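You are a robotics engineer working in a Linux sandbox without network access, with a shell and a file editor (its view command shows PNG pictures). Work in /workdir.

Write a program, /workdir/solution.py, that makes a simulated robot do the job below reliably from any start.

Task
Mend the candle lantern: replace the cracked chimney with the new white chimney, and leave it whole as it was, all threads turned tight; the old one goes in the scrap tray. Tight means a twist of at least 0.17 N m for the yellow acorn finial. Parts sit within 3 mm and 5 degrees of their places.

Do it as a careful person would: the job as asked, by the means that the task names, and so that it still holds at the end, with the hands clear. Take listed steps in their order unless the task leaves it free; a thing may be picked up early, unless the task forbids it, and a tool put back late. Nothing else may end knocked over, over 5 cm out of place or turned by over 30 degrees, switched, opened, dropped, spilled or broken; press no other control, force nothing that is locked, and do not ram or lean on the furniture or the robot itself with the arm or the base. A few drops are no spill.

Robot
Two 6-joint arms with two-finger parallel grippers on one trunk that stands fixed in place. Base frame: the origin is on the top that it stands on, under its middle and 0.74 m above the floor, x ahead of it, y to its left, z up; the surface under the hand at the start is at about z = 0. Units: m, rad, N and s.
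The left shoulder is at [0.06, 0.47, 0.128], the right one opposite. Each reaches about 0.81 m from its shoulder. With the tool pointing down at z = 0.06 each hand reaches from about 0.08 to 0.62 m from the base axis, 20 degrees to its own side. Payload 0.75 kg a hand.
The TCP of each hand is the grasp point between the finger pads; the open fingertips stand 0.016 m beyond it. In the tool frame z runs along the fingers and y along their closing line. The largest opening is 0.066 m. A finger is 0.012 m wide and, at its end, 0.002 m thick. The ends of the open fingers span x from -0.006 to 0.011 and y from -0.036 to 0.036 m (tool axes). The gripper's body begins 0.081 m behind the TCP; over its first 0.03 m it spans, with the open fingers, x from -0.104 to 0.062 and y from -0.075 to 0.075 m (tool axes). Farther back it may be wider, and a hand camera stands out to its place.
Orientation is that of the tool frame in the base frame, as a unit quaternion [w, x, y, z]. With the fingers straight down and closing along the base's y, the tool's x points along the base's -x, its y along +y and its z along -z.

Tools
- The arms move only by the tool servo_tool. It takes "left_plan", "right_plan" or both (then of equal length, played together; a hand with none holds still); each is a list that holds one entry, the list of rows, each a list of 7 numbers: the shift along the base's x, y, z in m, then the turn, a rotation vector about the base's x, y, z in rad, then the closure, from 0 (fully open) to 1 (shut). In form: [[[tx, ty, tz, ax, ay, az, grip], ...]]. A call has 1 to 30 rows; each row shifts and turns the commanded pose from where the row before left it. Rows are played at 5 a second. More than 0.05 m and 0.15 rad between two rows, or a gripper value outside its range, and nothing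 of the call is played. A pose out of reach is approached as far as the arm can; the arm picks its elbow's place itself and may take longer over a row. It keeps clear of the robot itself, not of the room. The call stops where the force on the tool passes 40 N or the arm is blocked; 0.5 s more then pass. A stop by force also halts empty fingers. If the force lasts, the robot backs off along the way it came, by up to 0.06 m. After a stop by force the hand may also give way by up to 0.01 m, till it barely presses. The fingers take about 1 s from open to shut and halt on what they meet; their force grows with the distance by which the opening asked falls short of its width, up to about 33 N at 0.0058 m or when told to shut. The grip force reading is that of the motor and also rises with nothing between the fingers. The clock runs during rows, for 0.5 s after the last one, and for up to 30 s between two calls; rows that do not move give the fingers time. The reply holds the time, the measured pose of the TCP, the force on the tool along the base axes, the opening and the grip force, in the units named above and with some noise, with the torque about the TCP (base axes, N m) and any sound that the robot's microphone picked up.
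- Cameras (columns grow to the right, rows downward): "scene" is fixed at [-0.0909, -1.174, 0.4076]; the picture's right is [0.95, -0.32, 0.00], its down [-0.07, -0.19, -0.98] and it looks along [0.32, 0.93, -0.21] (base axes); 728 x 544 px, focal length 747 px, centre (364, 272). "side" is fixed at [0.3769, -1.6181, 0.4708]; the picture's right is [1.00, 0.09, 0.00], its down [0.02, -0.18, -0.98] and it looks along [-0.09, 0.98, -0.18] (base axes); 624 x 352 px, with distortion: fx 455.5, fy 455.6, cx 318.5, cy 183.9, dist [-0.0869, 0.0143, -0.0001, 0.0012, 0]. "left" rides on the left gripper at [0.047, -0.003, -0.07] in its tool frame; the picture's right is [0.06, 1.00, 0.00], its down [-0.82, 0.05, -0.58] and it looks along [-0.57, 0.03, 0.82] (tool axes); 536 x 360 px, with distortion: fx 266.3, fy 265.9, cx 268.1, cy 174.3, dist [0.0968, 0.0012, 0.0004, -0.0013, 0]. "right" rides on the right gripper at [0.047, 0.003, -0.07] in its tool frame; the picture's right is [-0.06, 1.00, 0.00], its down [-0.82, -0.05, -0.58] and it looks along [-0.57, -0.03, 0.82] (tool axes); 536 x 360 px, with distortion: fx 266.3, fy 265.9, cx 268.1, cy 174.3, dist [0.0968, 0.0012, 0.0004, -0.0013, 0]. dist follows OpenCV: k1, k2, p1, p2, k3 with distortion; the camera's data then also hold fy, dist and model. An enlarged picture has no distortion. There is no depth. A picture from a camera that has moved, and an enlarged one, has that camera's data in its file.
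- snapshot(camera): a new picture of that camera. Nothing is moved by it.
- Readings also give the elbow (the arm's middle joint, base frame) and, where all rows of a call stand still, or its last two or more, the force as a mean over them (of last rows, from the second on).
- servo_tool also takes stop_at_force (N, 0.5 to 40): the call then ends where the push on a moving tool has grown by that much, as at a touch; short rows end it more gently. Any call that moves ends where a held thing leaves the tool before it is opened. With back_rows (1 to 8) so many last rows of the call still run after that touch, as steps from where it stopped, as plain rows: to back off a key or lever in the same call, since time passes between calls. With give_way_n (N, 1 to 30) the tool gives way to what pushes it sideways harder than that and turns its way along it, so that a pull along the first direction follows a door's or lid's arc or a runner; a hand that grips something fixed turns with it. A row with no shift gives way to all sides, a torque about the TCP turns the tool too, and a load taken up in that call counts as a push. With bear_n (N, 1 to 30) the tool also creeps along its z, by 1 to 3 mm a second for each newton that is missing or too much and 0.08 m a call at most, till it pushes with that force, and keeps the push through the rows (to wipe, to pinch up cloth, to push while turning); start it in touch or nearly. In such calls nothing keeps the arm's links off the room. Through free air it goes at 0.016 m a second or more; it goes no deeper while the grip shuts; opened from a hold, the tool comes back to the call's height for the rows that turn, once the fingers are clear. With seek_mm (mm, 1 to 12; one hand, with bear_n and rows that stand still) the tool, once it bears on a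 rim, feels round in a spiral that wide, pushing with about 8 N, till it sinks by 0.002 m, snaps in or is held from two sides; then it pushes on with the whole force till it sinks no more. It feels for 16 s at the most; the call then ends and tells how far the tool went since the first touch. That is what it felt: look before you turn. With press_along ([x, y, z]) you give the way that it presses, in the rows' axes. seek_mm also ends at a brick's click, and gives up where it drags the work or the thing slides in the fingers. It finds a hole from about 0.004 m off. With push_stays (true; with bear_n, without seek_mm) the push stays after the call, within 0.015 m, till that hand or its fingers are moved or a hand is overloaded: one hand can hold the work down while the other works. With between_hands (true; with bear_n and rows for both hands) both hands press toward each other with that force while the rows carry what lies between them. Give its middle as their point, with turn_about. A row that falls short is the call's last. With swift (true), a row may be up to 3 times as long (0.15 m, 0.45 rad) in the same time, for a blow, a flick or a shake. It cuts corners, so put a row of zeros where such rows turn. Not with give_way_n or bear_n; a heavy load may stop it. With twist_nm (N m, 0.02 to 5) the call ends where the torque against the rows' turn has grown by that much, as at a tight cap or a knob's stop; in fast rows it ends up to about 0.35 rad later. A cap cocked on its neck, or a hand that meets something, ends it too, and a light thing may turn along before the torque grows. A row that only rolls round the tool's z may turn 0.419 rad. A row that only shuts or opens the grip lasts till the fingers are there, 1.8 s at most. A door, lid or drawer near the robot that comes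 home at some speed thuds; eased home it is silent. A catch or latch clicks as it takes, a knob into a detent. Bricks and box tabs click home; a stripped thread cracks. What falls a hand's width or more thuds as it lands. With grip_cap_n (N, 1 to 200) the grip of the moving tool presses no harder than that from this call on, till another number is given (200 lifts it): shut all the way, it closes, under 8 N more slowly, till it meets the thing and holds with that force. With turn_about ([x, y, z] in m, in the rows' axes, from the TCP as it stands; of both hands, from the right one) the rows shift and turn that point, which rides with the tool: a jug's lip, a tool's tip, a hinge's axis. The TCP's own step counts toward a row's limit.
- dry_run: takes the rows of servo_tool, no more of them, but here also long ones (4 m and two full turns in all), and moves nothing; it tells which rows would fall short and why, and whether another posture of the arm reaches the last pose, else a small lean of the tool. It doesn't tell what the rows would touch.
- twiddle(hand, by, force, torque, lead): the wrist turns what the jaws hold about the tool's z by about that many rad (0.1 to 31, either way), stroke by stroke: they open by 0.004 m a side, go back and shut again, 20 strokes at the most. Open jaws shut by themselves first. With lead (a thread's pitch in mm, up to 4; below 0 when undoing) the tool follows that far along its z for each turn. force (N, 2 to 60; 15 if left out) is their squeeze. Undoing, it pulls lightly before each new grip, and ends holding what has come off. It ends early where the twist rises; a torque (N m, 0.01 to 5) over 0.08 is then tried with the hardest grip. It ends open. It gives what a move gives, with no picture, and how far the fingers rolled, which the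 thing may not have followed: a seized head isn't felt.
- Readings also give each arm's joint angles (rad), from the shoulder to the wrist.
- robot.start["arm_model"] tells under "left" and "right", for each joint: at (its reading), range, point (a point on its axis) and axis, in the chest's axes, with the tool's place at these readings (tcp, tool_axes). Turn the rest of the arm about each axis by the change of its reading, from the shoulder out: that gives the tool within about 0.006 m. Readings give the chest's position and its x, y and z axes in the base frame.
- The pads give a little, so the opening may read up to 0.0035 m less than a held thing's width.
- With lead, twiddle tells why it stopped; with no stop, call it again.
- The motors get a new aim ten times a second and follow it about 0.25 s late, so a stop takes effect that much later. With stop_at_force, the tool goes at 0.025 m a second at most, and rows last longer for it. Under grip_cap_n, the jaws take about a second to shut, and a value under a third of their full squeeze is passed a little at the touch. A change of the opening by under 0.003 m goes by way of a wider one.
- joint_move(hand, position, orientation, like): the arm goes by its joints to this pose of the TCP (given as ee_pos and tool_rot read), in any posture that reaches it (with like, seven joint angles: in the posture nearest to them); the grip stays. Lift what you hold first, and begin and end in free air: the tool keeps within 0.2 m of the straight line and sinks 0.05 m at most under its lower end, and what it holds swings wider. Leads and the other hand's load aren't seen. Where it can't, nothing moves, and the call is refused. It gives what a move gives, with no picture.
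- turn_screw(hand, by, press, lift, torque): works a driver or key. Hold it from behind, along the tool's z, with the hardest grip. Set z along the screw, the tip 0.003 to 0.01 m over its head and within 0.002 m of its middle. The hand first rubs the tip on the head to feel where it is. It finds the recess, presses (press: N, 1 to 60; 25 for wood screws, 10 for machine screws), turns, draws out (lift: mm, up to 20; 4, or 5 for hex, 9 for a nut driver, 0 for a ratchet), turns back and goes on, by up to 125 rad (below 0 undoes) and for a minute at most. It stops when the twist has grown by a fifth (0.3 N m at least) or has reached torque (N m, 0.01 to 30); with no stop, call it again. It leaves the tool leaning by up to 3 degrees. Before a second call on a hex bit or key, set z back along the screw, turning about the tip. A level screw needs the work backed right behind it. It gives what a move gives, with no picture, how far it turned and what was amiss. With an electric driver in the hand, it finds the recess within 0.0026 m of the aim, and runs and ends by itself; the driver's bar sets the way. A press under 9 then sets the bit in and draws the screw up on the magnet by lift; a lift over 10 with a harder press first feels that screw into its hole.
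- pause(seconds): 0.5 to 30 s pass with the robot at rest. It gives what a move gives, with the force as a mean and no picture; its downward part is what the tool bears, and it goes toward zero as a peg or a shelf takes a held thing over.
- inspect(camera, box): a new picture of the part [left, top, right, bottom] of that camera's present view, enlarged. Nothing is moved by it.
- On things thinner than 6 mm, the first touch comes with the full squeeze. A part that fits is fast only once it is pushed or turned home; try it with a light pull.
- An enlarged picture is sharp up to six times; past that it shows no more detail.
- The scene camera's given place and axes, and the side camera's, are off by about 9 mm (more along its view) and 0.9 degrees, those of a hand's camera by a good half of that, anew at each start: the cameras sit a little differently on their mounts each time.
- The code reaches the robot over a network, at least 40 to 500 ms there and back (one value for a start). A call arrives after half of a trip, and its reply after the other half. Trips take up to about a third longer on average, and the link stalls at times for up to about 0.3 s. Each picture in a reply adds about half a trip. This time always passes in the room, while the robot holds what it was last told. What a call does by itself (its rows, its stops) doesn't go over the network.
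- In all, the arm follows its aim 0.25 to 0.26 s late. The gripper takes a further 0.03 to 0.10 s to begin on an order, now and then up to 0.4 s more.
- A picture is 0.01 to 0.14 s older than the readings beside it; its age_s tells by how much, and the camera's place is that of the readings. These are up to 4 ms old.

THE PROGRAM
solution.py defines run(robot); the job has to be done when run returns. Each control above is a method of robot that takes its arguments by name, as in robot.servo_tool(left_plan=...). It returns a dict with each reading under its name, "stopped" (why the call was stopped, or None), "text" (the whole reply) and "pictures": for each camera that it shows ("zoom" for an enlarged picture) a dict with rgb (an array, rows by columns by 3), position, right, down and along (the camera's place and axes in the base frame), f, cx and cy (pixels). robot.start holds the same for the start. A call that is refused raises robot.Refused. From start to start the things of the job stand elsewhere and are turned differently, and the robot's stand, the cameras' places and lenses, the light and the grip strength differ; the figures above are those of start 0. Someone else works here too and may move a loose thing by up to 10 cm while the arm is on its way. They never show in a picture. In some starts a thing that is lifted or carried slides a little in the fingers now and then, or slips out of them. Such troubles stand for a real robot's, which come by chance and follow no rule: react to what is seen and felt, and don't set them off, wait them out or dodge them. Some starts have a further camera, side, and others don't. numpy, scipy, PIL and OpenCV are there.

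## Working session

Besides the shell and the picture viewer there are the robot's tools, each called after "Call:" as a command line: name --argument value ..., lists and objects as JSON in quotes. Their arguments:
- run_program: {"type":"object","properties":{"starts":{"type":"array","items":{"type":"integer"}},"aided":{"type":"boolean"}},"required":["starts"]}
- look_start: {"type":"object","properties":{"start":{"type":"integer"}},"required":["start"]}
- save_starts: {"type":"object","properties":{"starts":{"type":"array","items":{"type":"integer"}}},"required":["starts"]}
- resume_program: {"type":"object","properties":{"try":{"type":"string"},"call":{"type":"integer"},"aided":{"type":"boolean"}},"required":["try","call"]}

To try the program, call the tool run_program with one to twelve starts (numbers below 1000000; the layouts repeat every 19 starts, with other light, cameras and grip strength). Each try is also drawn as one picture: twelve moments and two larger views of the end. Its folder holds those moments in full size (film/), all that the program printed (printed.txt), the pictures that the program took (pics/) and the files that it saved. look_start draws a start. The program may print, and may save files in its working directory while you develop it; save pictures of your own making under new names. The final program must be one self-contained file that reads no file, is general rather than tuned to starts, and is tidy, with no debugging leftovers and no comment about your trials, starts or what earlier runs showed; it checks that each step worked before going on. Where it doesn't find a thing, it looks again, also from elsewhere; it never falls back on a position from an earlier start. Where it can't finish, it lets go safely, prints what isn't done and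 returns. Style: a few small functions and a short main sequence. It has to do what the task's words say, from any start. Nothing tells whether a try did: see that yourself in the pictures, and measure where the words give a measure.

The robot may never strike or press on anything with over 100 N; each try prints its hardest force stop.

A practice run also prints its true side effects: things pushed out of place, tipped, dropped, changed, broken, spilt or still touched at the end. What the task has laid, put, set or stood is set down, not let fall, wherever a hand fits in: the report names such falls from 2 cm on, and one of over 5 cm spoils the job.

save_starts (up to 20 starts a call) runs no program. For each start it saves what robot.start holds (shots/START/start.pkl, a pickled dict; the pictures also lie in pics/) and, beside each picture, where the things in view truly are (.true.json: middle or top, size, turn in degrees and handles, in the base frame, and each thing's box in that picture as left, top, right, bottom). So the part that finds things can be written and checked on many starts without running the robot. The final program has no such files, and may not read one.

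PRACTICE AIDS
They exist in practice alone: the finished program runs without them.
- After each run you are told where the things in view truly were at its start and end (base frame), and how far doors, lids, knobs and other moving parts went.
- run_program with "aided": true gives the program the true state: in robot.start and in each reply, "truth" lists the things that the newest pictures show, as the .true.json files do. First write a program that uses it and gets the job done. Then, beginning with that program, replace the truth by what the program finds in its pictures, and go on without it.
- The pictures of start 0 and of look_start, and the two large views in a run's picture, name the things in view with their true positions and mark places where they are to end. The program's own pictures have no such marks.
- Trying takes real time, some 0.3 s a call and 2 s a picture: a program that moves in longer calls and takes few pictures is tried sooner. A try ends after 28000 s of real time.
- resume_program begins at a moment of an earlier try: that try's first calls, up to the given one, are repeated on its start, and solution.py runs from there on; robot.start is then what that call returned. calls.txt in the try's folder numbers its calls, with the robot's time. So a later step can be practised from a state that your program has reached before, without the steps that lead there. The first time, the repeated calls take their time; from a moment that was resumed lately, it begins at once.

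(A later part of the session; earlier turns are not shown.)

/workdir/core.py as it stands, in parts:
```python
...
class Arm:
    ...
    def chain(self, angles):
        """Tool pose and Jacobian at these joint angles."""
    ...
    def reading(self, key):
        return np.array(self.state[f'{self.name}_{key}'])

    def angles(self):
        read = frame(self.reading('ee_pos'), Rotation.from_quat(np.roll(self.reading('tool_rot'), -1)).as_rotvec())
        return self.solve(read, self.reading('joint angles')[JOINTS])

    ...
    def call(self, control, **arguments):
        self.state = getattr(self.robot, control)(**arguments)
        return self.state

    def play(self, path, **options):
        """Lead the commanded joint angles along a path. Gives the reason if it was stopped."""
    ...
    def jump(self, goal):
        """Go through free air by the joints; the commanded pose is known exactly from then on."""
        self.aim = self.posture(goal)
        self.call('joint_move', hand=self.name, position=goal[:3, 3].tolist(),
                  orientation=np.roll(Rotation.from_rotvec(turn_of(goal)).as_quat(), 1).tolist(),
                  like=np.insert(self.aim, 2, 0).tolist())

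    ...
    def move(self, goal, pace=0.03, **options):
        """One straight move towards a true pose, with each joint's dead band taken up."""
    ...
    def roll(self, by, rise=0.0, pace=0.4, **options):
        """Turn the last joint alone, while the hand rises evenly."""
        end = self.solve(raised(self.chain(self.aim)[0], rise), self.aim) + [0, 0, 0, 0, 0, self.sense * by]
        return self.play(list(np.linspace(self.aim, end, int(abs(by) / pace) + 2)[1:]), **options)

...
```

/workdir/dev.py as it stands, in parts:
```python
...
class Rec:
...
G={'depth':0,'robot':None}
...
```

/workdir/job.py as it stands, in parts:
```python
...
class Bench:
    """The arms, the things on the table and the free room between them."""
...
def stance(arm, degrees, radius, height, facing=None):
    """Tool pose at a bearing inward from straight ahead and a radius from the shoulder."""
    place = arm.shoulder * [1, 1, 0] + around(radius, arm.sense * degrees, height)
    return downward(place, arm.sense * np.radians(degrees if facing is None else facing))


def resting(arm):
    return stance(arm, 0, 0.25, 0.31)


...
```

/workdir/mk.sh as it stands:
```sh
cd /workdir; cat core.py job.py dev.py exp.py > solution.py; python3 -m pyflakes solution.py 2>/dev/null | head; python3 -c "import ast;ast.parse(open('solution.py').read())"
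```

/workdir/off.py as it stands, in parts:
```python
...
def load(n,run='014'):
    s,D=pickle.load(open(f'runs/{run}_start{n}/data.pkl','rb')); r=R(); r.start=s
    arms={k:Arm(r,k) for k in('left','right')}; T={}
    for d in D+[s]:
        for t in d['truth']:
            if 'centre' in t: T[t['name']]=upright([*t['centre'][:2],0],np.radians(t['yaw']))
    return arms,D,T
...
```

Call:
run_program --starts '[14,15,1,4,3,8]' --aided true

```text
start 14: the program ran to its end; ended at 381 s after 176 calls; force stops 0; side effects: none; picture: runs/015_start14/film.png
truly, at the start (base frame, m): black candle lantern middle [0.259, -0.071, 0.084], turned -107.0 degrees; white chimney middle [0.436, -0.043, 0.062], turned 113.0 degrees; round lantern roof middle [0.259, -0.071, 0.189], turned -107.0 degrees; yellow acorn finial middle [0.319, -0.089, 0.175], turned -107.0 degrees; yellow acorn finial middle [0.245, -0.011, 0.175], turned -107.0 degrees; yellow acorn finial middle [0.214, -0.114, 0.175], turned -107.0 degrees; cracked chimney middle [0.259, -0.071, 0.086], turned -107.0 degrees; scrap tray top [0.294, -0.337, 0.004], turned 105.0 degrees; black dowel leg middle [0.301, 0.464, 0.048], turned -90.0 degrees; woolly sheep body middle [0.405, 0.495, 0.03], turned -90.0 degrees; black dowel leg middle [0.301, 0.516, 0.048], turned -90.0 degrees; black dowel leg middle [0.249, 0.464, 0.048], turned -90.0 degrees; black dowel leg middle [0.249, 0.516, 0.048], turned -90.0 degrees; scrap tray middle [0.294, -0.337, 0.015], turned 105.0 degrees; red drilled plinth middle [0.335, 0.3, 0.02], turned -90.0 degrees; finished sample sheep middle [0.565, 0.32, 0.097], turned -102.0 degrees
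truly, at the end (base frame, m): black candle lantern middle [0.259, -0.066, 0.084], turned -106.0 degrees; white chimney middle [0.436, -0.043, 0.062], turned 113.0 degrees; round lantern roof middle [0.259, -0.066, 0.189], turned -106.0 degrees; yellow acorn finial middle [0.423, -0.215, 0.016], turned -128.0 degrees; yellow acorn finial middle [0.244, -0.006, 0.182], turned 97.0 degrees; yellow acorn finial middle [0.214, -0.109, 0.175], turned -106.0 degrees; cracked chimney middle [0.259, -0.066, 0.086], turned -106.0 degrees; scrap tray top [0.294, -0.337, 0.004], turned 105.0 degrees; black sheep head middle [0.26, 0.142, 0.041], turned -90.0 degrees; wooden crow middle [0.35, 0.124, 0.041], turned -90.0 degrees; black dowel leg middle [0.301, 0.464, 0.048], turned -90.0 degrees; black dowel leg middle [0.301, 0.516, 0.048], turned -90.0 degrees; black dowel leg middle [0.249, 0.464, 0.048], turned -90.0 degrees; black dowel leg middle [0.249, 0.516, 0.048], turned -90.0 degrees; woolly sheep body middle [0.405, 0.495, 0.03], turned -90.0 degrees; red drilled plinth middle [0.335, 0.3, 0.02], turned -90.0 degrees

start 15: the program ran to its end; ended at 308 s after 164 calls; force stops 0; side effects: finial is still touched; picture: runs/015_start15/film.png
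truly, at the start (base frame, m): black candle lantern middle [0.155, 0.0, 0.084], turned -88.0 degrees; white chimney middle [0.143, -0.165, 0.062], turned -74.0 degrees; round lantern roof middle [0.155, 0.0, 0.189], turned -88.0 degrees; yellow acorn finial middle [0.217, 0.002, 0.175], turned -88.0 degrees; yellow acorn finial middle [0.123, 0.052, 0.175], turned -88.0 degrees; yellow acorn finial middle [0.126, -0.055, 0.175], turned -88.0 degrees; cracked chimney middle [0.155, 0.0, 0.086], turned -88.0 degrees; scrap tray top [0.275, -0.29, 0.004], turned -90.0 degrees; finished sample sheep middle [0.515, 0.42, 0.097], turned -102.0 degrees; woolly sheep body middle [0.355, 0.595, 0.03], turned -90.0 degrees; black dowel leg middle [0.251, 0.564, 0.048], turned -90.0 degrees; red drilled plinth middle [0.285, 0.4, 0.02], turned -90.0 degrees; scrap tray middle [0.275, -0.29, 0.015], turned -90.0 degrees; black dowel leg middle [0.251, 0.616, 0.048], turned -90.0 degrees; black dowel leg middle [0.199, 0.564, 0.048], turned -90.0 degrees; leaflet middle [0.512, -0.055, 0.133], turned -103.0 degrees
truly, at the end (base frame, m): black candle lantern middle [0.156, -0.001, 0.084], turned -88.0 degrees; white chimney middle [0.143, -0.165, 0.062], turned -74.0 degrees; round lantern roof middle [0.156, -0.001, 0.189], turned -88.0 degrees; yellow acorn finial middle [0.333, 0.111, 0.016], turned -69.0 degrees; yellow acorn finial middle [0.402, 0.238, 0.02], turned -48.0 degrees; yellow acorn finial middle [0.127, -0.056, 0.175], turned -88.0 degrees; cracked chimney middle [0.156, -0.001, 0.086], turned -88.0 degrees; scrap tray top [0.275, -0.29, 0.004], turned -90.0 degrees; wooden crow middle [0.3, 0.224, 0.041], turned -90.0 degrees; black sheep head middle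 [0.21, 0.242, 0.041], turned -90.0 degrees; red drilled plinth middle [0.285, 0.4, 0.02], turned -90.0 degrees; finished sample sheep middle [0.515, 0.42, 0.097], turned -102.0 degrees; leaflet middle [0.512, -0.055, 0.133], turned -103.0 degrees; scrap tray middle [0.275, -0.29, 0.015], turned -90.0 degrees; black dowel leg middle [0.251, 0.564, 0.048], turned -90.0 degrees; woolly sheep body middle [0.355, 0.595, 0.03], turned -90.0 degrees

start 1: the program ran to its end; ended at 188 s after 101 calls; force stops 1, the hardest at 40 N; side effects: finial is still touched; picture: runs/015_start1/film.png
truly, at the start (base frame, m): black candle lantern middle [0.337, 0.063, 0.084], turned -99.0 degrees; white chimney middle [0.144, 0.006, 0.062], turned 163.0 degrees; round lantern roof middle [0.337, 0.063, 0.189], turned -99.0 degrees; yellow acorn finial middle [0.398, 0.053, 0.175], turned -99.0 degrees; yellow acorn finial middle [0.315, 0.121, 0.175], turned -99.0 degrees; yellow acorn finial middle [0.297, 0.015, 0.175], turned -99.0 degrees; cracked chimney middle [0.337, 0.063, 0.086], turned -99.0 degrees; scrap tray top [0.275, -0.29, 0.004], turned -90.0 degrees; wooden crow middle [0.3, 0.224, 0.041], turned -90.0 degrees; black sheep head middle [0.21, 0.242, 0.041], turned -90.0 degrees; leaflet middle [0.555, -0.051, 0.133], turned -87.0 degrees; scrap tray middle [0.275, -0.29, 0.015], turned -90.0 degrees; red drilled plinth middle [0.285, 0.4, 0.02], turned -90.0 degrees
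truly, at the end (base frame, m): black candle lantern middle [0.361, 0.058, 0.093], turned -98.0 degrees; white chimney middle [0.144, 0.006, 0.062], turned 163.0 degrees; round lantern roof middle [0.35, 0.064, 0.198], turned -98.0 degrees; yellow acorn finial middle [0.412, 0.056, 0.197], turned 99.0 degrees; yellow acorn finial middle [0.328, 0.12, 0.178], turned -98.0 degrees; yellow acorn finial middle [0.314, 0.014, 0.183], turned -98.0 degrees; cracked chimney middle [0.361, 0.058, 0.095], turned -97.0 degrees; scrap tray top [0.275, -0.29, 0.004], turned -90.0 degrees; leaflet middle [0.555, -0.051, 0.133], turned -87.0 degrees; wooden crow middle [0.3, 0.224, 0.041], turned -90.0 degrees; black sheep head middle [0.21, 0.242, 0.041], turned -90.0 degrees; scrap tray middle [0.275, -0.29, 0.015], turned -90.0 degrees; finished sample sheep middle [0.515, 0.42, 0.097], turned -102.0 degrees; red drilled plinth middle [0.285, 0.4, 0.02], turned -90.0 degrees

start 4: the program ran to its end; ended at 448 s after 250 calls; force stops 0; side effects: finial is still touched; picture: runs/015_start4/film.png
truly, at the start (base frame, m): black candle lantern middle [0.167, -0.039, 0.084], turned -75.0 degrees; white chimney middle [0.182, -0.23, 0.062], turned 163.0 degrees; round lantern roof middle [0.167, -0.039, 0.189], turned -75.0 degrees; yellow acorn finial middle [0.227, -0.023, 0.175], turned -75.0 degrees; yellow acorn finial middle [0.123, 0.005, 0.175], turned -75.0 degrees; yellow acorn finial middle [0.151, -0.099, 0.175], turned -75.0 degrees; cracked chimney middle [0.167, -0.039, 0.086], turned -75.0 degrees; scrap tray top [0.397, -0.143, 0.004], turned 7.0 degrees; black dowel leg middle [0.301, 0.514, 0.048], turned -90.0 degrees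; woolly sheep body middle [0.405, 0.545, 0.03], turned -90.0 degrees; black dowel leg middle [0.301, 0.566, 0.048], turned -90.0 degrees; black dowel leg middle [0.249, 0.514, 0.048], turned -90.0 degrees; black dowel leg middle [0.249, 0.566, 0.048], turned -90.0 degrees; red drilled plinth middle [0.335, 0.35, 0.02], turned -90.0 degrees; finished sample sheep middle [0.565, 0.37, 0.097], turned -102.0 degrees; scrap tray middle [0.397, -0.143, 0.015], turned 7.0 degrees
truly, at the end (base frame, m): black candle lantern middle [0.185, -0.044, 0.084], turned -65.0 degrees; white chimney middle [0.182, -0.23, 0.062], turned 163.0 degrees; round lantern roof middle [0.185, -0.043, 0.189], turned -65.0 degrees; yellow acorn finial middle [0.321, -0.314, 0.016], turned -131.0 degrees; yellow acorn finial middle [0.134, 0.17, 0.016], turned -59.0 degrees; yellow acorn finial middle [0.402, -0.304, 0.022], turned -111.0 degrees; cracked chimney middle [0.185, -0.044, 0.086], turned -65.0 degrees; scrap tray top [0.397, -0.143, 0.004], turned 7.0 degrees; scrap tray middle [0.397, -0.143, 0.015], turned 7.0 degrees; black dowel leg middle [0.301, 0.514, 0.048], turned -90.0 degrees; black dowel leg middle [0.249, 0.514, 0.048], turned -90.0 degrees; black dowel leg middle [0.301, 0.566, 0.048], turned -90.0 degrees; black dowel leg middle [0.249, 0.566, 0.048], turned -90.0 degrees; woolly sheep body middle [0.405, 0.545, 0.03], turned -90.0 degrees; leaflet middle [0.606, -0.059, 0.133], turned -96.0 degrees; red drilled plinth middle [0.335, 0.35, 0.02], turned -90.0 degrees

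start 3: the program ran to its end; ended at 487 s after 261 calls; force stops 0; side effects: lantern roof is still touched; picture: runs/015_start3/film.png
truly, at the start (base frame, m): black candle lantern middle [0.224, 0.008, 0.084], turned -80.0 degrees; white chimney middle [0.38, 0.114, 0.062], turned 176.0 degrees; round lantern roof middle [0.224, 0.008, 0.189], turned -80.0 degrees; yellow acorn finial middle [0.285, 0.02, 0.175], turned -80.0 degrees; yellow acorn finial middle [0.184, 0.056, 0.175], turned -80.0 degrees; yellow acorn finial middle [0.203, -0.05, 0.175], turned -80.0 degrees; cracked chimney middle [0.224, 0.008, 0.086], turned -80.0 degrees; scrap tray top [0.325, -0.29, 0.004], turned -90.0 degrees; black dowel leg middle [0.301, 0.564, 0.048], turned -90.0 degrees; red drilled plinth middle [0.335, 0.4, 0.02], turned -90.0 degrees; woolly sheep body middle [0.405, 0.595, 0.03], turned -90.0 degrees; finished sample sheep middle [0.565, 0.42, 0.097], turned -102.0 degrees; black dowel leg middle [0.301, 0.616, 0.048], turned -90.0 degrees; black dowel leg middle [0.249, 0.564, 0.048], turned -90.0 degrees; scrap tray middle [0.325, -0.29, 0.015], turned -90.0 degrees; black dowel leg middle [0.249, 0.616, 0.048], turned -90.0 degrees
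truly, at the end (base frame, m): black candle lantern middle [0.227, 0.007, 0.084], turned -76.0 degrees; white chimney middle [0.38, 0.114, 0.062], turned 176.0 degrees; round lantern roof middle [0.226, 0.01, 0.229], turned -76.0 degrees; yellow acorn finial middle [0.148, 0.211, 0.016], turned -88.0 degrees; yellow acorn finial middle [0.075, 0.165, 0.016], turned -101.0 degrees; yellow acorn finial middle [0.146, -0.194, 0.016], turned -91.0 degrees; cracked chimney middle [0.227, 0.007, 0.086], turned -76.0 degrees; scrap tray top [0.325, -0.29, 0.004], turned -90.0 degrees; black sheep head middle [0.26, 0.242, 0.041], turned -90.0 degrees; wooden crow middle [0.35, 0.224, 0.041], turned -90.0 degrees; scrap tray middle [0.325, -0.29, 0.015], turned -90.0 degrees; leaflet middle [0.591, 0.033, 0.133], turned -87.0 degrees

start 8: the program ran to its end; ended at 213 s after 111 calls; force stops 0; side effects: finial is still touched; picture: runs/015_start8/film.png
truly, at the start (base frame, m): black candle lantern middle [0.287, 0.051, 0.084], turned -91.0 degrees; white chimney middle [0.244, -0.145, 0.062], turned 176.0 degrees; round lantern roof middle [0.287, 0.051, 0.189], turned -91.0 degrees; yellow acorn finial middle [0.349, 0.05, 0.175], turned -91.0 degrees; yellow acorn finial middle [0.256, 0.105, 0.175], turned -91.0 degrees; yellow acorn finial middle [0.255, -0.002, 0.175], turned -91.0 degrees; cracked chimney middle [0.287, 0.051, 0.086], turned -91.0 degrees; scrap tray top [0.275, -0.29, 0.004], turned -90.0 degrees; wooden crow middle [0.3, 0.224, 0.041], turned -90.0 degrees; black sheep head middle [0.21, 0.242, 0.041], turned -90.0 degrees; leaflet middle [0.546, -0.166, 0.133], turned -99.0 degrees; scrap tray middle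 [0.275, -0.29, 0.015], turned -90.0 degrees; red drilled plinth middle [0.285, 0.4, 0.02], turned -90.0 degrees
truly, at the end (base frame, m): black candle lantern middle [0.292, 0.049, 0.084], turned -94.0 degrees; white chimney middle [0.244, -0.145, 0.062], turned 176.0 degrees; round lantern roof middle [0.292, 0.049, 0.189], turned -94.0 degrees; yellow acorn finial middle [0.468, 0.174, 0.026], turned -79.0 degrees; yellow acorn finial middle [0.265, 0.105, 0.175], turned -94.0 degrees; yellow acorn finial middle [0.257, -0.002, 0.175], turned -94.0 degrees; cracked chimney middle [0.292, 0.049, 0.086], turned -94.0 degrees; scrap tray top [0.275, -0.29, 0.004], turned -90.0 degrees; wooden crow middle [0.3, 0.224, 0.041], turned -90.0 degrees; finished sample sheep middle [0.515, 0.42, 0.097], turned -102.0 degrees; black sheep head middle [0.21, 0.242, 0.041], turned -90.0 degrees; red drilled plinth middle [0.285, 0.4, 0.02], turned -90.0 degrees; leaflet middle [0.546, -0.166, 0.133], turned -99.0 degrees; scrap tray middle [0.275, -0.29, 0.015], turned -90.0 degrees; woolly sheep body middle [0.355, 0.595, 0.03], turned -90.0 degrees; black dowel leg middle [0.251, 0.564, 0.048], turned -90.0 degrees
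```

```bash
cd /workdir/runs; for n in 14 15 1 4 3 8; do echo == $n; grep -E "^FOUND|find_offsets p|< find_off" 015_start$n/log.txt | cut -c1-250; tail -1 015_start$n/log.txt | cut -c1-200; tail -2 015_start$n/log.txt | head -1| cut -c1-200; done; echo; grep -v "^ *File\|^    [a-z]" 015_start15/log.txt | tail -32 | cut -c1-210
```

```text
== 14
    < find_offsets (p[262.8 -72.6   0. ] tilt[ 0. -0.] yaw-106.8, 3.0006)
FOUND p[262.8 -72.6   0. ] tilt[ 0. -0.] yaw-106.8 p[438.9 -46.9  -0. ] tilt[0. 0.] yaw0.0 p[ 296. -336.    0.] tilt[0. 0.] yaw102.0 [array([-0.4, -0.1, -0. ,  1.7, -1.6, -1. ]), array([ 0.3,  0.2,  0.3, -1.3, -0.9, -1.6])]

<run_path>.Trouble: the finial slipped from the right hand
== 15
    < find_offsets (p[157.7  -0.6   0. ] tilt[ 0. -0.] yaw-87.6, 2.1844)
FOUND p[157.7  -0.6   0. ] tilt[ 0. -0.] yaw-87.6 p[ 145.  -166.5    0. ] tilt[0. 0.] yaw0.0 p[ 280. -284.    0.] tilt[0. 0.] yaw90.0 [array([-1.3, -0.4,  0. ,  2.5,  0.1,  1.7]), array([-0.6, -0.1,  0.2,  1.2, -0.3, -0.7])]

<run_path>.Trouble: something is in the way of the finial
== 1
    < find_offsets (p[329.8  66.2   0. ] tilt[ 0. -0.] yaw-98.4, 2.7048)
FOUND p[329.8  66.2   0. ] tilt[ 0. -0.] yaw-98.4 p[136.2  10.8  -0. ] tilt[0. 0.] yaw0.0 p[ 276. -284.    0.] tilt[0. 0.] yaw90.0 [array([-0. , -0.1,  0.2, -2.1,  3.1, -2.7]), array([-0. ,  0. , -0.2,  0.4,  1.3, -4.2])]

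<run_path>.Trouble: the left arm was stopped: stopped in row 2 (left hand): the force on the tool passed its limit at 40 N (the readings are from after the stop); the commanded pose is now the measure
== 4
    < find_offsets (p[171.4 -38.4   0. ] tilt[ 0. -0.] yaw-75.3, 1.4827)
FOUND p[171.4 -38.4   0. ] tilt[ 0. -0.] yaw-75.3 p[ 184.1 -230.8    0. ] tilt[0. 0.] yaw0.0 p[ 392. -140.    0.] tilt[0. 0.] yaw6.0 [array([ 0.6,  0. ,  0.5, -1.1, -2.7, -1.7]), array([-1.2, -0.2,  0.1,  1.3, -0.4, -1.5])]

<run_path>.Trouble: something is in the way of the finial
== 3
    < find_offsets (p[223.8   9.2   0. ] tilt[ 0. -0.] yaw-79.4, 1.9027)
FOUND p[223.8   9.2   0. ] tilt[ 0. -0.] yaw-79.4 p[379.8 116.9  -0. ] tilt[0. 0.] yaw0.0 p[ 328. -288.    0.] tilt[0. 0.] yaw90.0 [array([-0.9,  0.1,  0.2,  0.5,  1.9,  0.9]), array([-0.8,  0.3,  0.1,  1.5,  0.8,  2.8])]

<run_path>.Trouble: there is no room for the roof
== 8
    < find_offsets (p[288.9  47.4   0. ] tilt[ 0. -0.] yaw-91.3, 3.6359)
FOUND p[288.9  47.4   0. ] tilt[ 0. -0.] yaw-91.3 p[ 243.2 -149.3   -0. ] tilt[0. 0.] yaw0.0 p[ 276. -288.    0.] tilt[0. 0.] yaw90.0 [array([ 0.8,  0.3,  0. , -0.4, -1.6,  8.3]), array([-0.6, -0. ,  0. , -0.8,  1.6, -0.6])]

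<run_path>.Trouble: something is in the way of the finial

  > park  left t=288.0 n=152
    > free_place  left finial t=288.0 n=152
    < free_place [404. 240.   0.]
    > set_down left p[404. 240.   0.] tilt[ 0. -0.] yaw-43.6 t=288.0 n=152
        [153] servo l t=289.9  p [0.1245, 0.0515, 0.2652] q [1.122, 1.78, 2.866] F [-0.5, 8.6, -5.8] Tz 0.0 w 0.0237 33.2  
        [154] servo l t=296.6  p [0.3987, 0.2408, 0.269] q [1.196, 1.759, -0.017] F [-5.5, 4.6, -4.8] Tz 0.03 w 0.0237 32.8  
        [155] servo l t=297.4  p [0.3989, 0.2405, 0.2687] q [1.194, 1.759, -0.019] F [-6.8, 3.9, -4.7] Tz 0.05 w 0.0237 33.0  
        [156] servo l t=300.5  p [0.4092, 0.2338, 0.0592] q [1.707, 1.107, -0.035] F [-0.3, 0.9, 1.7] Tz 0.01 w 0.0233 32.5  
      > measure_grip left t=300.5 n=156
        fit q=0.86 p[410.4 235.5  61.6] tilt[-0.3  0.9] yaw-43.7 pic 157
      < measure_grip  held p[410.5 235.1  37.6] tilt[-0.3  0.9] yaw-43.7 intool p[  0.3  -0.1 -24.1] tilt[-0.4  0.4] yaw-9.8 TRUE [0.408, 0.234] z0.034 tilt1 yaw-48.0
      > lower left p[404. 240.   0.] tilt[ 0. -0.] yaw-43.6 0.0080 t=300.5 n=157
        [158] servo l t=302.0  p [0.4024, 0.2371, 0.0246] q [1.758, 1.035, -0.021] F [0.8, 0.1, 7.7] Tz 0.07 w 0.0233 32.9  
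        [159] servo l t=303.0  p [0.4023, 0.2371, 0.0244] q [1.761, 1.03, -0.017] F [4.2, -3.8, 5.4] Tz 0.03 w 0.0233 32.9  
        [160] servo l t=304.0  p [0.4014, 0.238, 0.0241] q [1.77, 1.023, -0.017] F [7.1, -4.9, -1.4] Tz 0.06 w 0.0233 33.4  
        [161] servo l t=305.0  p [0.4014, 0.2396, 0.0271] q [1.775, 1.023, -0.023] F [4.3, -3.0, -3.0] Tz -0.03 w 0.0233 32.9  
        [162] servo l t=306.1  p [0.4021, 0.2397, 0.0297] q [1.775, 1.025, -0.028] F [4.7, -3.5, -3.1] Tz -0.01 w 0.0233 32.8  
        [163] servo l t=307.1  p [0.4026, 0.2391, 0.0299] q [1.773, 1.021, -0.026] F [-0.2, 1.0, 0.0] Tz 0.03 w 0.0233 33.2  
        [164] servo l t=308.1  p [0.4031, 0.2378, 0.0286] q [1.773, 1.016, -0.024] F [-5.0, 3.4, 0.7] Tz 0.03 w 0.0233 33.2  
      < lower 0.0069
    ! set_down TROUBLE something is in the way of the finial
  ! park TROUBLE something is in the way of the finial
! unscrew TROUBLE something is in the way of the finial
Traceback (most recent call last):
<run_path>.Trouble: something is in the way of the finial
```

```bash
cd /workdir/runs; sed -n '/CHECKPOINT survey/,$p' 015_start1/log.txt | grep -E "< refine|STOP|close_on|TROUBLE" | cut -c1-230 | tail -24;  sed -n '/CHECKPOINT survey/,$p' 015_start1/log.txt | grep "servo" | tail -12 | cut -c1-220
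```

```text
    < refine  p[391.5  56.7 160.4] tilt[-0.  0.] yaw-98.6 TRUE [0.398, 0.053] z0.16 tilt0 yaw-99.0
    < refine  p[391.3  57.2 160.8] tilt[-0.  0.] yaw-98.3 TRUE [0.398, 0.053] z0.16 tilt0 yaw-99.0
    > close_on left finial t=113.0 n=52
    < refine  p[393.7  57.5 162.2] tilt[-0. -0.] yaw-126.3 TRUE [0.4, 0.053] z0.161 tilt0 yaw-128.0
    > close_on left finial t=128.3 n=63
    < refine  p[396.4  57.5 163.6] tilt[-0.  0.] yaw-154.8 TRUE [0.403, 0.053] z0.162 tilt0 yaw-156.0
    > close_on left finial t=141.0 n=71
    < refine  p[398.4  56.5 164.7] tilt[-0. -0.] yaw177.3 TRUE [0.404, 0.052] z0.163 tilt0 yaw176.0
    > close_on left finial t=156.4 n=82
    < refine  p[398.8  58.1 166. ] tilt[-0. -0.] yaw149.4 TRUE [0.405, 0.054] z0.165 tilt0 yaw148.0
    > close_on left finial t=166.9 n=88
    < refine  p[399.9  59.4 167.1] tilt[-0. -0.] yaw121.5 TRUE [0.406, 0.056] z0.166 tilt0 yaw122.0
    > close_on left finial t=179.1 n=96
        [101] servo l t=187.8  p [0.4073, 0.0469, 0.211] q [0.529, 1.791, 2.944] F [-9.1, 11.4, -9.6] Tz -0.03 w 0.0238 33.1 STOP stopped in row 2 (left hand): the force on the tool passed its limit at 40 N (the readings are from 
    ! set_down TROUBLE the left arm was stopped: stopped in row 2 (left hand): the force on the tool passed its limit at 40 N (the readings are from after the stop); the commanded pose is now the measured one
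  ! park TROUBLE the left arm was stopped: stopped in row 2 (left hand): the force on the tool passed its limit at 40 N (the readings are from after the stop); the commanded pose is now the measured one
! unscrew TROUBLE the left arm was stopped: stopped in row 2 (left hand): the force on the tool passed its limit at 40 N (the readings are from after the stop); the commanded pose is now the measured one
        [89] servo l t=167.9  p [0.4006, 0.0444, 0.1882] q [0.592, 1.768, -2.857] F [11.1, -13.9, 4.4] Tz 0.01 w 0.024 33.2  
        [90] servo l t=171.5  p [0.4013, 0.0456, 0.1894] q [0.599, 1.766, 2.934] F [10.2, -12.4, 5.5] Tz -0.03 w 0.024 33.2  
        [91] servo l t=172.4  p [0.401, 0.0451, 0.1896] q [0.599, 1.765, 2.941] F [10.5, -12.3, 4.2] Tz -0.03 w 0.0357 0.0  
        [92] servo l t=176.0  p [0.3998, 0.0449, 0.1993] q [0.574, 1.78, -2.847] F [-1.2, 1.7, -0.1] Tz -0.02 w 0.0357 0.1  
        [94] servo l t=177.2  p [0.4009, 0.045, 0.1915] q [0.593, 1.766, -2.857] F [-4.1, 3.7, -2.3] Tz -0.02 w 0.0357 0.0  
        [95] servo l t=178.2  p [0.4009, 0.0466, 0.194] q [0.586, 1.778, -2.855] F [-9.6, 11.1, -7.5] Tz 0.04 w 0.0357 0.0  
        [96] servo l t=179.1  p [0.4013, 0.0462, 0.1936] q [0.585, 1.778, -2.855] F [-1.8, 1.4, 1.3] Tz 0.02 w 0.0357 0.1  
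        [97] servo l t=180.1  p [0.4013, 0.0464, 0.1933] q [0.583, 1.778, -2.855] F [-8.8, 10.8, -0.4] Tz -0.01 w 0.0237 32.9  
        [98] servo l t=183.7  p [0.4012, 0.0461, 0.1943] q [0.579, 1.778, 2.934] F [-6.4, 6.5, 0.5] Tz -0.02 w 0.0238 33.2  
        [99] servo l t=185.7  p [0.4017, 0.0472, 0.1955] q [0.565, 1.791, 2.943] F [14.0, -15.1, 2.7] Tz -0.05 w 0.0235 33.2  
        [100] servo l t=186.9  p [0.4025, 0.0459, 0.2133] q [0.541, 1.791, 2.939] F [12.1, -14.3, -7.0] Tz 0.03 w 0.0238 33.5  
        [101] servo l t=187.8  p [0.4073, 0.0469, 0.211] q [0.529, 1.791, 2.944] F [-9.1, 11.4, -9.6] Tz -0.03 w 0.0238 33.1 STOP stopped in row 2 (left hand): the force on the tool passed its limit at 40 N (the readings
```

```bash
cd /workdir; cat > exp.py <<'E'
def run(robot):
    robot=G['robot']=Rec(robot); b=Bench(robot); D=[]
    for a in b.arms: a.jump(resting(a))
    def rec(a,tag): D.append(dict(tag=tag,arm=a.name,aim=a.aim.copy(),q=a.angles(),F=a.reading('contact_force'),T=a.reading('wrist_torque'),J=a.chain(a.angles())[1]))
    a=b.arms[1]
    for r,z in((.53,.19),(.40,.19),(.45,.06)):
        a.move(stance(a,-10,r,z)); rec(a,'big')
        for d in [1]*9+[-1]*14+[1]*5:
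            a.play([a.aim+d*np.array([.0012,.004,.004,.0015,.002,.002])]*2); rec(a,'step')
        for k in range(2):
            a.roll(2.5); rec(a,'roll'); a.roll(-2.5); rec(a,'roll')
            a.call('pause',seconds=3); rec(a,'pause')
    pickle.dump(D,open('data.pkl','wb'))
E
sh mk.sh
```

```text
(no output)
```

Call:
run_program --starts '[1,15]'

```text
start 1: the program crashed; ended at 27 s after 22 calls; force stops 1, the hardest at 40 N; side effects: none; picture: runs/016_start1/film.png
truly, at the start (base frame, m): black candle lantern middle [0.337, 0.063, 0.084], turned -99.0 degrees; white chimney middle [0.144, 0.006, 0.062], turned 163.0 degrees; round lantern roof middle [0.337, 0.063, 0.189], turned -99.0 degrees; yellow acorn finial middle [0.398, 0.053, 0.175], turned -99.0 degrees; yellow acorn finial middle [0.315, 0.121, 0.175], turned -99.0 degrees; yellow acorn finial middle [0.297, 0.015, 0.175], turned -99.0 degrees; cracked chimney middle [0.337, 0.063, 0.086], turned -99.0 degrees; scrap tray top [0.275, -0.29, 0.004], turned -90.0 degrees; wooden crow middle [0.3, 0.224, 0.041], turned -90.0 degrees; black sheep head middle [0.21, 0.242, 0.041], turned -90.0 degrees; leaflet middle [0.555, -0.051, 0.133], turned -87.0 degrees; scrap tray middle [0.275, -0.29, 0.015], turned -90.0 degrees; red drilled plinth middle [0.285, 0.4, 0.02], turned -90.0 degrees
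truly, at the end (base frame, m): black candle lantern middle [0.337, 0.063, 0.084], turned -99.0 degrees; white chimney middle [0.144, 0.006, 0.062], turned 163.0 degrees; round lantern roof middle [0.337, 0.063, 0.189], turned -99.0 degrees; yellow acorn finial middle [0.398, 0.053, 0.175], turned -99.0 degrees; yellow acorn finial middle [0.315, 0.121, 0.175], turned -99.0 degrees; yellow acorn finial middle [0.297, 0.015, 0.175], turned -99.0 degrees; cracked chimney middle [0.337, 0.063, 0.086], turned -99.0 degrees; scrap tray top [0.275, -0.29, 0.004], turned -90.0 degrees; black dowel leg middle [0.251, 0.564, 0.048], turned -90.0 degrees; red drilled plinth middle [0.285, 0.4, 0.02], turned -90.0 degrees; black dowel leg middle [0.199, 0.564, 0.048], turned -90.0 degrees; black dowel leg middle [0.251, 0.616, 0.048], turned -90.0 degrees; woolly sheep body middle [0.355, 0.595, 0.03], turned -90.0 degrees; black dowel leg middle [0.199, 0.616, 0.048], turned -90.0 degrees; finished sample sheep middle [0.515, 0.42, 0.097], turned -102.0 degrees; wooden crow middle [0.3, 0.224, 0.041], turned -90.0 degrees
Traceback (most recent call last):
  File "solution.py", line 1011, in run
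    a.play([a.aim+d*np.array([.0012,.004,.004,.0015,.002,.002])]*2); rec(a,'step')
    ~~~~~~^^^^^^^^^^^^^^^^^^^^^^^^^^^^^^^^^^^^^^^^^^^^^^^^^^^^^^^^^
  File "solution.py", line 425, in play
    raise Trouble(f'the {self.name} arm was stopped: {stopped}')
<run_path>.Trouble: the right arm was stopped: stopped in row 2 (right hand): the force on the tool passed its limit at 40 N (the readings are from after the stop); the commanded pose is now the measured one

start 15: the program ran to its end; ended at 144 s after 107 calls; force stops 0; side effects: none; picture: runs/016_start15/film.png
truly, at the start (base frame, m): black candle lantern middle [0.155, 0.0, 0.084], turned -88.0 degrees; white chimney middle [0.143, -0.165, 0.062], turned -74.0 degrees; round lantern roof middle [0.155, 0.0, 0.189], turned -88.0 degrees; yellow acorn finial middle [0.217, 0.002, 0.175], turned -88.0 degrees; yellow acorn finial middle [0.123, 0.052, 0.175], turned -88.0 degrees; yellow acorn finial middle [0.126, -0.055, 0.175], turned -88.0 degrees; cracked chimney middle [0.155, 0.0, 0.086], turned -88.0 degrees; scrap tray top [0.275, -0.29, 0.004], turned -90.0 degrees; finished sample sheep middle [0.515, 0.42, 0.097], turned -102.0 degrees; woolly sheep body middle [0.355, 0.595, 0.03], turned -90.0 degrees; black dowel leg middle [0.251, 0.564, 0.048], turned -90.0 degrees; red drilled plinth middle [0.285, 0.4, 0.02], turned -90.0 degrees; scrap tray middle [0.275, -0.29, 0.015], turned -90.0 degrees; black dowel leg middle [0.251, 0.616, 0.048], turned -90.0 degrees; black dowel leg middle [0.199, 0.564, 0.048], turned -90.0 degrees; leaflet middle [0.512, -0.055, 0.133], turned -103.0 degrees
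truly, at the end (base frame, m): black candle lantern middle [0.155, 0.0, 0.084], turned -88.0 degrees; white chimney middle [0.143, -0.165, 0.062], turned -74.0 degrees; round lantern roof middle [0.155, 0.0, 0.189], turned -88.0 degrees; yellow acorn finial middle [0.217, 0.002, 0.175], turned -88.0 degrees; yellow acorn finial middle [0.123, 0.052, 0.175], turned -88.0 degrees; yellow acorn finial middle [0.126, -0.055, 0.175], turned -88.0 degrees; cracked chimney middle [0.155, 0.0, 0.086], turned -88.0 degrees; scrap tray top [0.275, -0.29, 0.004], turned -90.0 degrees; black dowel leg middle [0.251, 0.564, 0.048], turned -90.0 degrees; red drilled plinth middle [0.285, 0.4, 0.02], turned -90.0 degrees; black dowel leg middle [0.199, 0.564, 0.048], turned -90.0 degrees; black dowel leg middle [0.251, 0.616, 0.048], turned -90.0 degrees; woolly sheep body middle [0.355, 0.595, 0.03], turned -90.0 degrees; black dowel leg middle [0.199, 0.616, 0.048], turned -90.0 degrees; finished sample sheep middle [0.515, 0.42, 0.097], turned -102.0 degrees; scrap tray middle [0.275, -0.29, 0.015], turned -90.0 degrees
```

```bash
cd /workdir; tail -7 runs/016_start1/log.txt | cut -c1-170; python3 - <<'E'
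import pickle,numpy as np
np.set_printoptions(precision=2,suppress=True,linewidth=220)
D=pickle.load(open('runs/016_start15/data.pkl','rb'))
for i,d in enumerate(D[:35]+D[70:]):
    tau=d['J'].T@np.r_[d['F'],d['T']]
    if d['tag']!='step' or i%2: print(d['tag'].ljust(5),'q',((d['q']-D[0 if i<35 else 70]['q'])*1e3)[:5].round(0),'trail',((d['aim']-d['q'])*1e3).round(1),'tau',tau,'F',d['F'])
E
```

```text
        [16] servo r t=21.4  p [0.5767, -0.5646, 0.1764] q [0.639, 1.836, -0.01] F [-27.5, 3.2, -0.8] Tz 0.23 w 0.066 0.0  
        [17] servo r t=22.4  p [0.5769, -0.5656, 0.1763] q [0.644, 1.831, -0.017] F [-17.2, 1.4, 3.0] Tz 0.28 w 0.066 0.1  
        [18] servo r t=23.4  p [0.5771, -0.5665, 0.176] q [0.642, 1.829, -0.026] F [-16.1, 0.5, 2.4] Tz 0.34 w 0.066 0.1  
        [19] servo r t=24.3  p [0.5778, -0.5673, 0.1755] q [0.653, 1.819, -0.028] F [-5.2, -0.4, 4.3] Tz 0.27 w 0.066 0.1  
        [20] servo r t=25.3  p [0.5773, -0.5684, 0.176] q [0.644, 1.826, -0.038] F [-7.2, -1.3, 3.7] Tz 0.44 w 0.066 0.1  
        [21] servo r t=26.3  p [0.5767, -0.5685, 0.1766] q [0.637, 1.834, -0.038] F [-22.3, 2.1, -7.2] Tz 0.39 w 0.066 0.1  
        [22] servo r t=27.4  p [0.5763, -0.5691, 0.1772] q [0.625, 1.845, -0.042] F [2.8, -0.5, 1.7] Tz 0.0 w 0.066 0.1 STOP stopped in row 2 (right hand): the force on t
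big   q [0. 0. 0. 0. 0.] trail [ -4.2   0.2 -25.9   1.9   7.9   1.8] tau [-0.24  1.67  3.17 -0.13  2.71 -0.03] F [-13.2   1.8  -4.6]
step  q [ -1.  12. -11.   1.   7.] trail [ -2.3  -8.1 -10.9   2.    3.   -3.7] tau [-0.16  1.65  3.05 -0.05  2.48 -0.03] F [-13.4   2.   -5. ]
step  q [-1. 17. -3.  4.  7.] trail [ -0.   -4.6 -10.5   2.    6.9   1.5] tau [-0.12 -0.88 -0.38 -0.02  0.19 -0.01] F [-0.3 -0.2  1.9]
step  q [-1. 33. -1.  8. 20.] trail [  2.6 -13.   -5.3   1.7  -2.3   5.1] tau [-0.21  1.58  2.87 -0.05  2.28 -0.01] F [-12.7   1.8  -4.5]
step  q [ 1. 33. 13. 11. 16.] trail [  2.8  -5.2 -11.2   1.3   5.6   4.3] tau [-0.63 -0.56  0.19 -0.26  0.63  0.01] F [-2.9 -0.7  1. ]
step  q [ 4. 44. 15. 12. 24.] trail [ 2.4 -7.9 -5.4  3.6  2.3  3.2] tau [ 0.22 -0.14  0.53  0.07  0.67  0.02] F [-3.8  1.1 -0.2]
step  q [ 5. 45.  7. 10. 29.] trail [ -0.7 -16.7  -5.    2.5  -7.1  -1.2] tau [-0.03  1.37  2.44  0.01  1.92 -0.  ] F [-10.5   1.7  -3.6]
step  q [ 4. 43. 10.  8. 20.] trail [ -2.  -22.5 -16.3   1.2  -1.9   2.4] tau [ 0.15  1.19  1.46  0.1   1.06 -0.05] F [-4.2  0.9 -2.1]
step  q [ 2. 43.  6.  6. 20.] trail [ -2.9 -31.  -19.7   0.2  -5.9   6.3] tau [ 0.27 -0.57 -1.53 -0.04 -1.71 -0.07] F [ 5.7 -0.6  0.4]
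step  q [ 0. 41. -3.  3. 20.] trail [ -3.1 -37.  -19.4   0.6  -9.9   7.2] tau [ 0.27  3.    2.46 -0.    0.85 -0.04] F [-5.5  1.4 -6.5]
step  q [ -1.  40. -12.  -2.  16.] trail [ -4.3 -44.  -18.    2.5  -9.9   7.4] tau [ 0.17  1.62  0.31  0.12 -0.56 -0.03] F [ 4.3 -0.5 -2.1]
step  q [ -2.  17. -16.  -2.  -4.] trail [ -5.6 -29.  -22.1  -0.8   5.5  -3.5] tau [-0.02  1.32 -0.46  0.06 -1.39 -0.03] F [ 7.3 -1.4 -1.5]
step  q [ -6.  13. -30.  -4.  -8.] trail [ -3.8 -32.9 -16.   -1.9   5.5  -0.9] tau [0.35 2.19 1.33 0.17 0.08 0.02] F [-1.1  0.9 -4.6]
step  q [ -6.  13. -30.  -5.   3.] trail [ -1.7 -25.2  -7.5   2.1  -0.6  -1. ] tau [ 0.09  0.71  0.15 -0.01 -0.32  0.04] F [ 1.3  0.  -1.3]
step  q [ -6.  11. -14.  -1.  -5.] trail [  0.3 -14.8 -15.9   1.6  11.    3.9] tau [ 0.32 -0.65 -1.25  0.06 -1.11  0.03] F [ 5.3 -0.3  1.7]
roll  q [ -4.  14. -23.   1.  11.] trail [  0.2 -13.6  -2.9   0.4  -2.7   4.8] tau [-0.24 -0.69  0.03 -0.15  0.54  0.02] F [-2.3  0.   1.2]
roll  q [ -5.  14. -19.   2.  10.] trail [  1.  -14.2  -7.4   0.3  -2.4  -9.2] tau [-0.06  1.41  2.54 -0.07  2.12  0.03] F [-10.8   1.9  -4. ]
pause q [ -4.  14. -18.  -0.   8.] trail [  0.1 -13.4  -8.1   2.2  -0.3  -3.8] tau [-0.07  1.    1.78 -0.02  1.48  0.04] F [-7.5  1.3 -2.8]
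roll  q [ -4.  15. -19.   1.   7.] trail [  0.  -14.8  -6.9   1.3   0.6   2.9] tau [-0.51 -0.97 -1.7  -0.15 -1.34 -0.  ] F [ 7.3 -2.3  3. ]
roll  q [ -4.  13. -11.   2.   3.] trail [ -0.2 -13.3 -15.2   0.4   4.5  -8.4] tau [ 0.21 -0.01  0.1   0.    0.16 -0.04] F [-0.4  0.4  0.1]
pause q [ -5.  14. -12.   4.   4.] trail [  0.3 -14.1 -13.7  -1.7   3.6  -8.3] tau [-0.03 -0.14 -0.07 -0.1   0.05  0.06] F [0.3 0.  0.5]
big   q [0. 0. 0. 0. 0.] trail [ -3.   -5.6 -13.    0.2  -2.7   0.7] tau [-0.35 -0.02  1.62 -0.13  1.34  0.01] F [-5.6  0.2  1.4]
step  q [ 0.  6.  1.  4. -5.] trail [-0.8 -3.9 -6.4 -1.   6.7  4.2] tau [ 0.29 -0.09  0.45  0.04  0.36 -0.02] F [-1.7  0.9  0.5]
step  q [ 0. 16.  5.  7.  0.] trail [ 1.6 -5.2 -2.  -0.6  5.3  3.1] tau [-0.02 -0.62 -0.63  0.04 -0.34  0.02] F [ 0.6 -0.1  0.8]
step  q [ 1. 23. 14.  9.  4.] trail [ 2.8 -4.9 -2.7 -0.3  5.4  1.1] tau [-0.48 -0.29  0.04 -0.11  0.01  0.04] F [-1.2 -0.8  0.4]
step  q [ 3. 30. 23. 15.  6.] trail [ 3.2 -3.7 -4.1 -2.4  7.2  3.2] tau [-0.34 -0.84 -0.3  -0.07 -0.01  0.05] F [-1.1 -0.5  1.6]
step  q [ 6. 33. 30. 13. 10.] trail [  0.9  -6.5 -11.5  -1.3   3.4   0.4] tau [ 0.11  0.52  2.38  0.01  1.3  -0.03] F [-7.5  1.4 -0.1]
step  q [ 6. 33. 24. 10. 10.] trail [ -1.4 -14.8 -13.2  -0.5  -0.2  -5.1] tau [-0.08  1.07  2.06  0.03  0.92  0.05] F [-5.2  0.8 -1.6]
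step  q [ 5. 32. 19.  6.  3.] trail [ -3.6 -22.  -16.1  -0.    2.1  -6.3] tau [0.08 1.08 0.59 0.1  0.05 0.04] F [ 0.4  0.2 -2.2]
step  q [ 4. 32.  7.  3.  1.] trail [ -4.3 -29.8 -12.3   0.2   0.5  -7.9] tau [ 0.4   0.99 -0.3   0.1  -0.53 -0.01] F [ 3.5  0.3 -2.5]
step  q [ 2. 25.  1.  0. -5.] trail [ -4.7 -30.3 -13.9  -0.1   2.8  -5.1] tau [ 0.12  1.39  0.24  0.12 -0.3   0.02] F [ 2.4 -0.1 -3.1]
step  q [-0. 15. -9. -2. -7.] trail [ -5.  -28.8 -12.2  -0.7  -0.2  -9.9] tau [ 0.16  1.29 -0.13  0.13 -0.52  0.03] F [ 3.6 -0.2 -3. ]
step  q [ -3.  10. -22.  -5.  -6.] trail [ -4.5 -31.2  -7.3  -1.2  -4.3  -1.9] tau [ 0.39  1.24 -0.    0.26 -0.53  0.02] F [ 2.9  0.4 -3.1]
step  q [ -5.   3. -21.  -7. -15.] trail [ -3.3 -25.   -8.3   1.7   4.8   0.2] tau [ 0.39  0.34 -1.03  0.09 -0.72 -0.03] F [ 4.9 -0.1 -0.9]
step  q [ -4.   3. -17.  -4.  -9.] trail [ -1.3 -16.6  -4.3   1.4   2.1   1.1] tau [-0.08  0.44 -0.13 -0.   -0.44 -0.01] F [ 1.1 -0.4 -1.6]
step  q [ -4.   4. -12.  -1.  -8.] trail [ 0.8 -9.4 -1.4  0.7  5.7 -1.9] tau [-0.12 -0.78 -1.19 -0.09 -0.6  -0.01] F [ 2.3 -0.7  1.1]
roll  q [-2.  3. -7. -5. -1.] trail [-1.4 -8.3 -5.8  5.5 -1.3 -2.8] tau [-0.15  0.29  1.72 -0.02  0.97  0.04] F [-5.8  0.8 -0.2]
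roll  q [ -2.   5. -10.   1.  -3.] trail [ -1.1 -10.7  -2.9  -0.6   0.3  -3.3] tau [-0.47  0.05  0.53 -0.23  0.23 -0.01] F [-2.2 -0.7 -0.2]
pause q [-3.  4. -7.  3. -6.] trail [-0.1 -9.3 -5.9 -3.   3.7 -1.3] tau [-0.02 -0.09  0.21 -0.07  0.07 -0.03] F [-1.2  0.1  0. ]
roll  q [-2.  4. -8. -3. -1.] trail [-0.6 -9.6 -5.1  3.5 -1.5 -1.3] tau [-0.19  0.17  1.17 -0.02  0.62  0.04] F [-4.1  0.4 -0.2]
roll  q [-2.  4. -7. -1. -5.] trail [ -0.9  -9.7  -5.6   1.6   2.2 -13.9] tau [-0.09 -0.65 -0.95  0.   -0.27  0.04] F [ 2.2 -0.5  1.5]
pause q [-2.  4. -5. -1. -7.] trail [ -1.   -9.4  -7.9   1.6   4.2 -12.1] tau [-0.16 -0.48 -0.66 -0.06 -0.18 -0.  ] F [ 1.4 -0.6  1.1]
```

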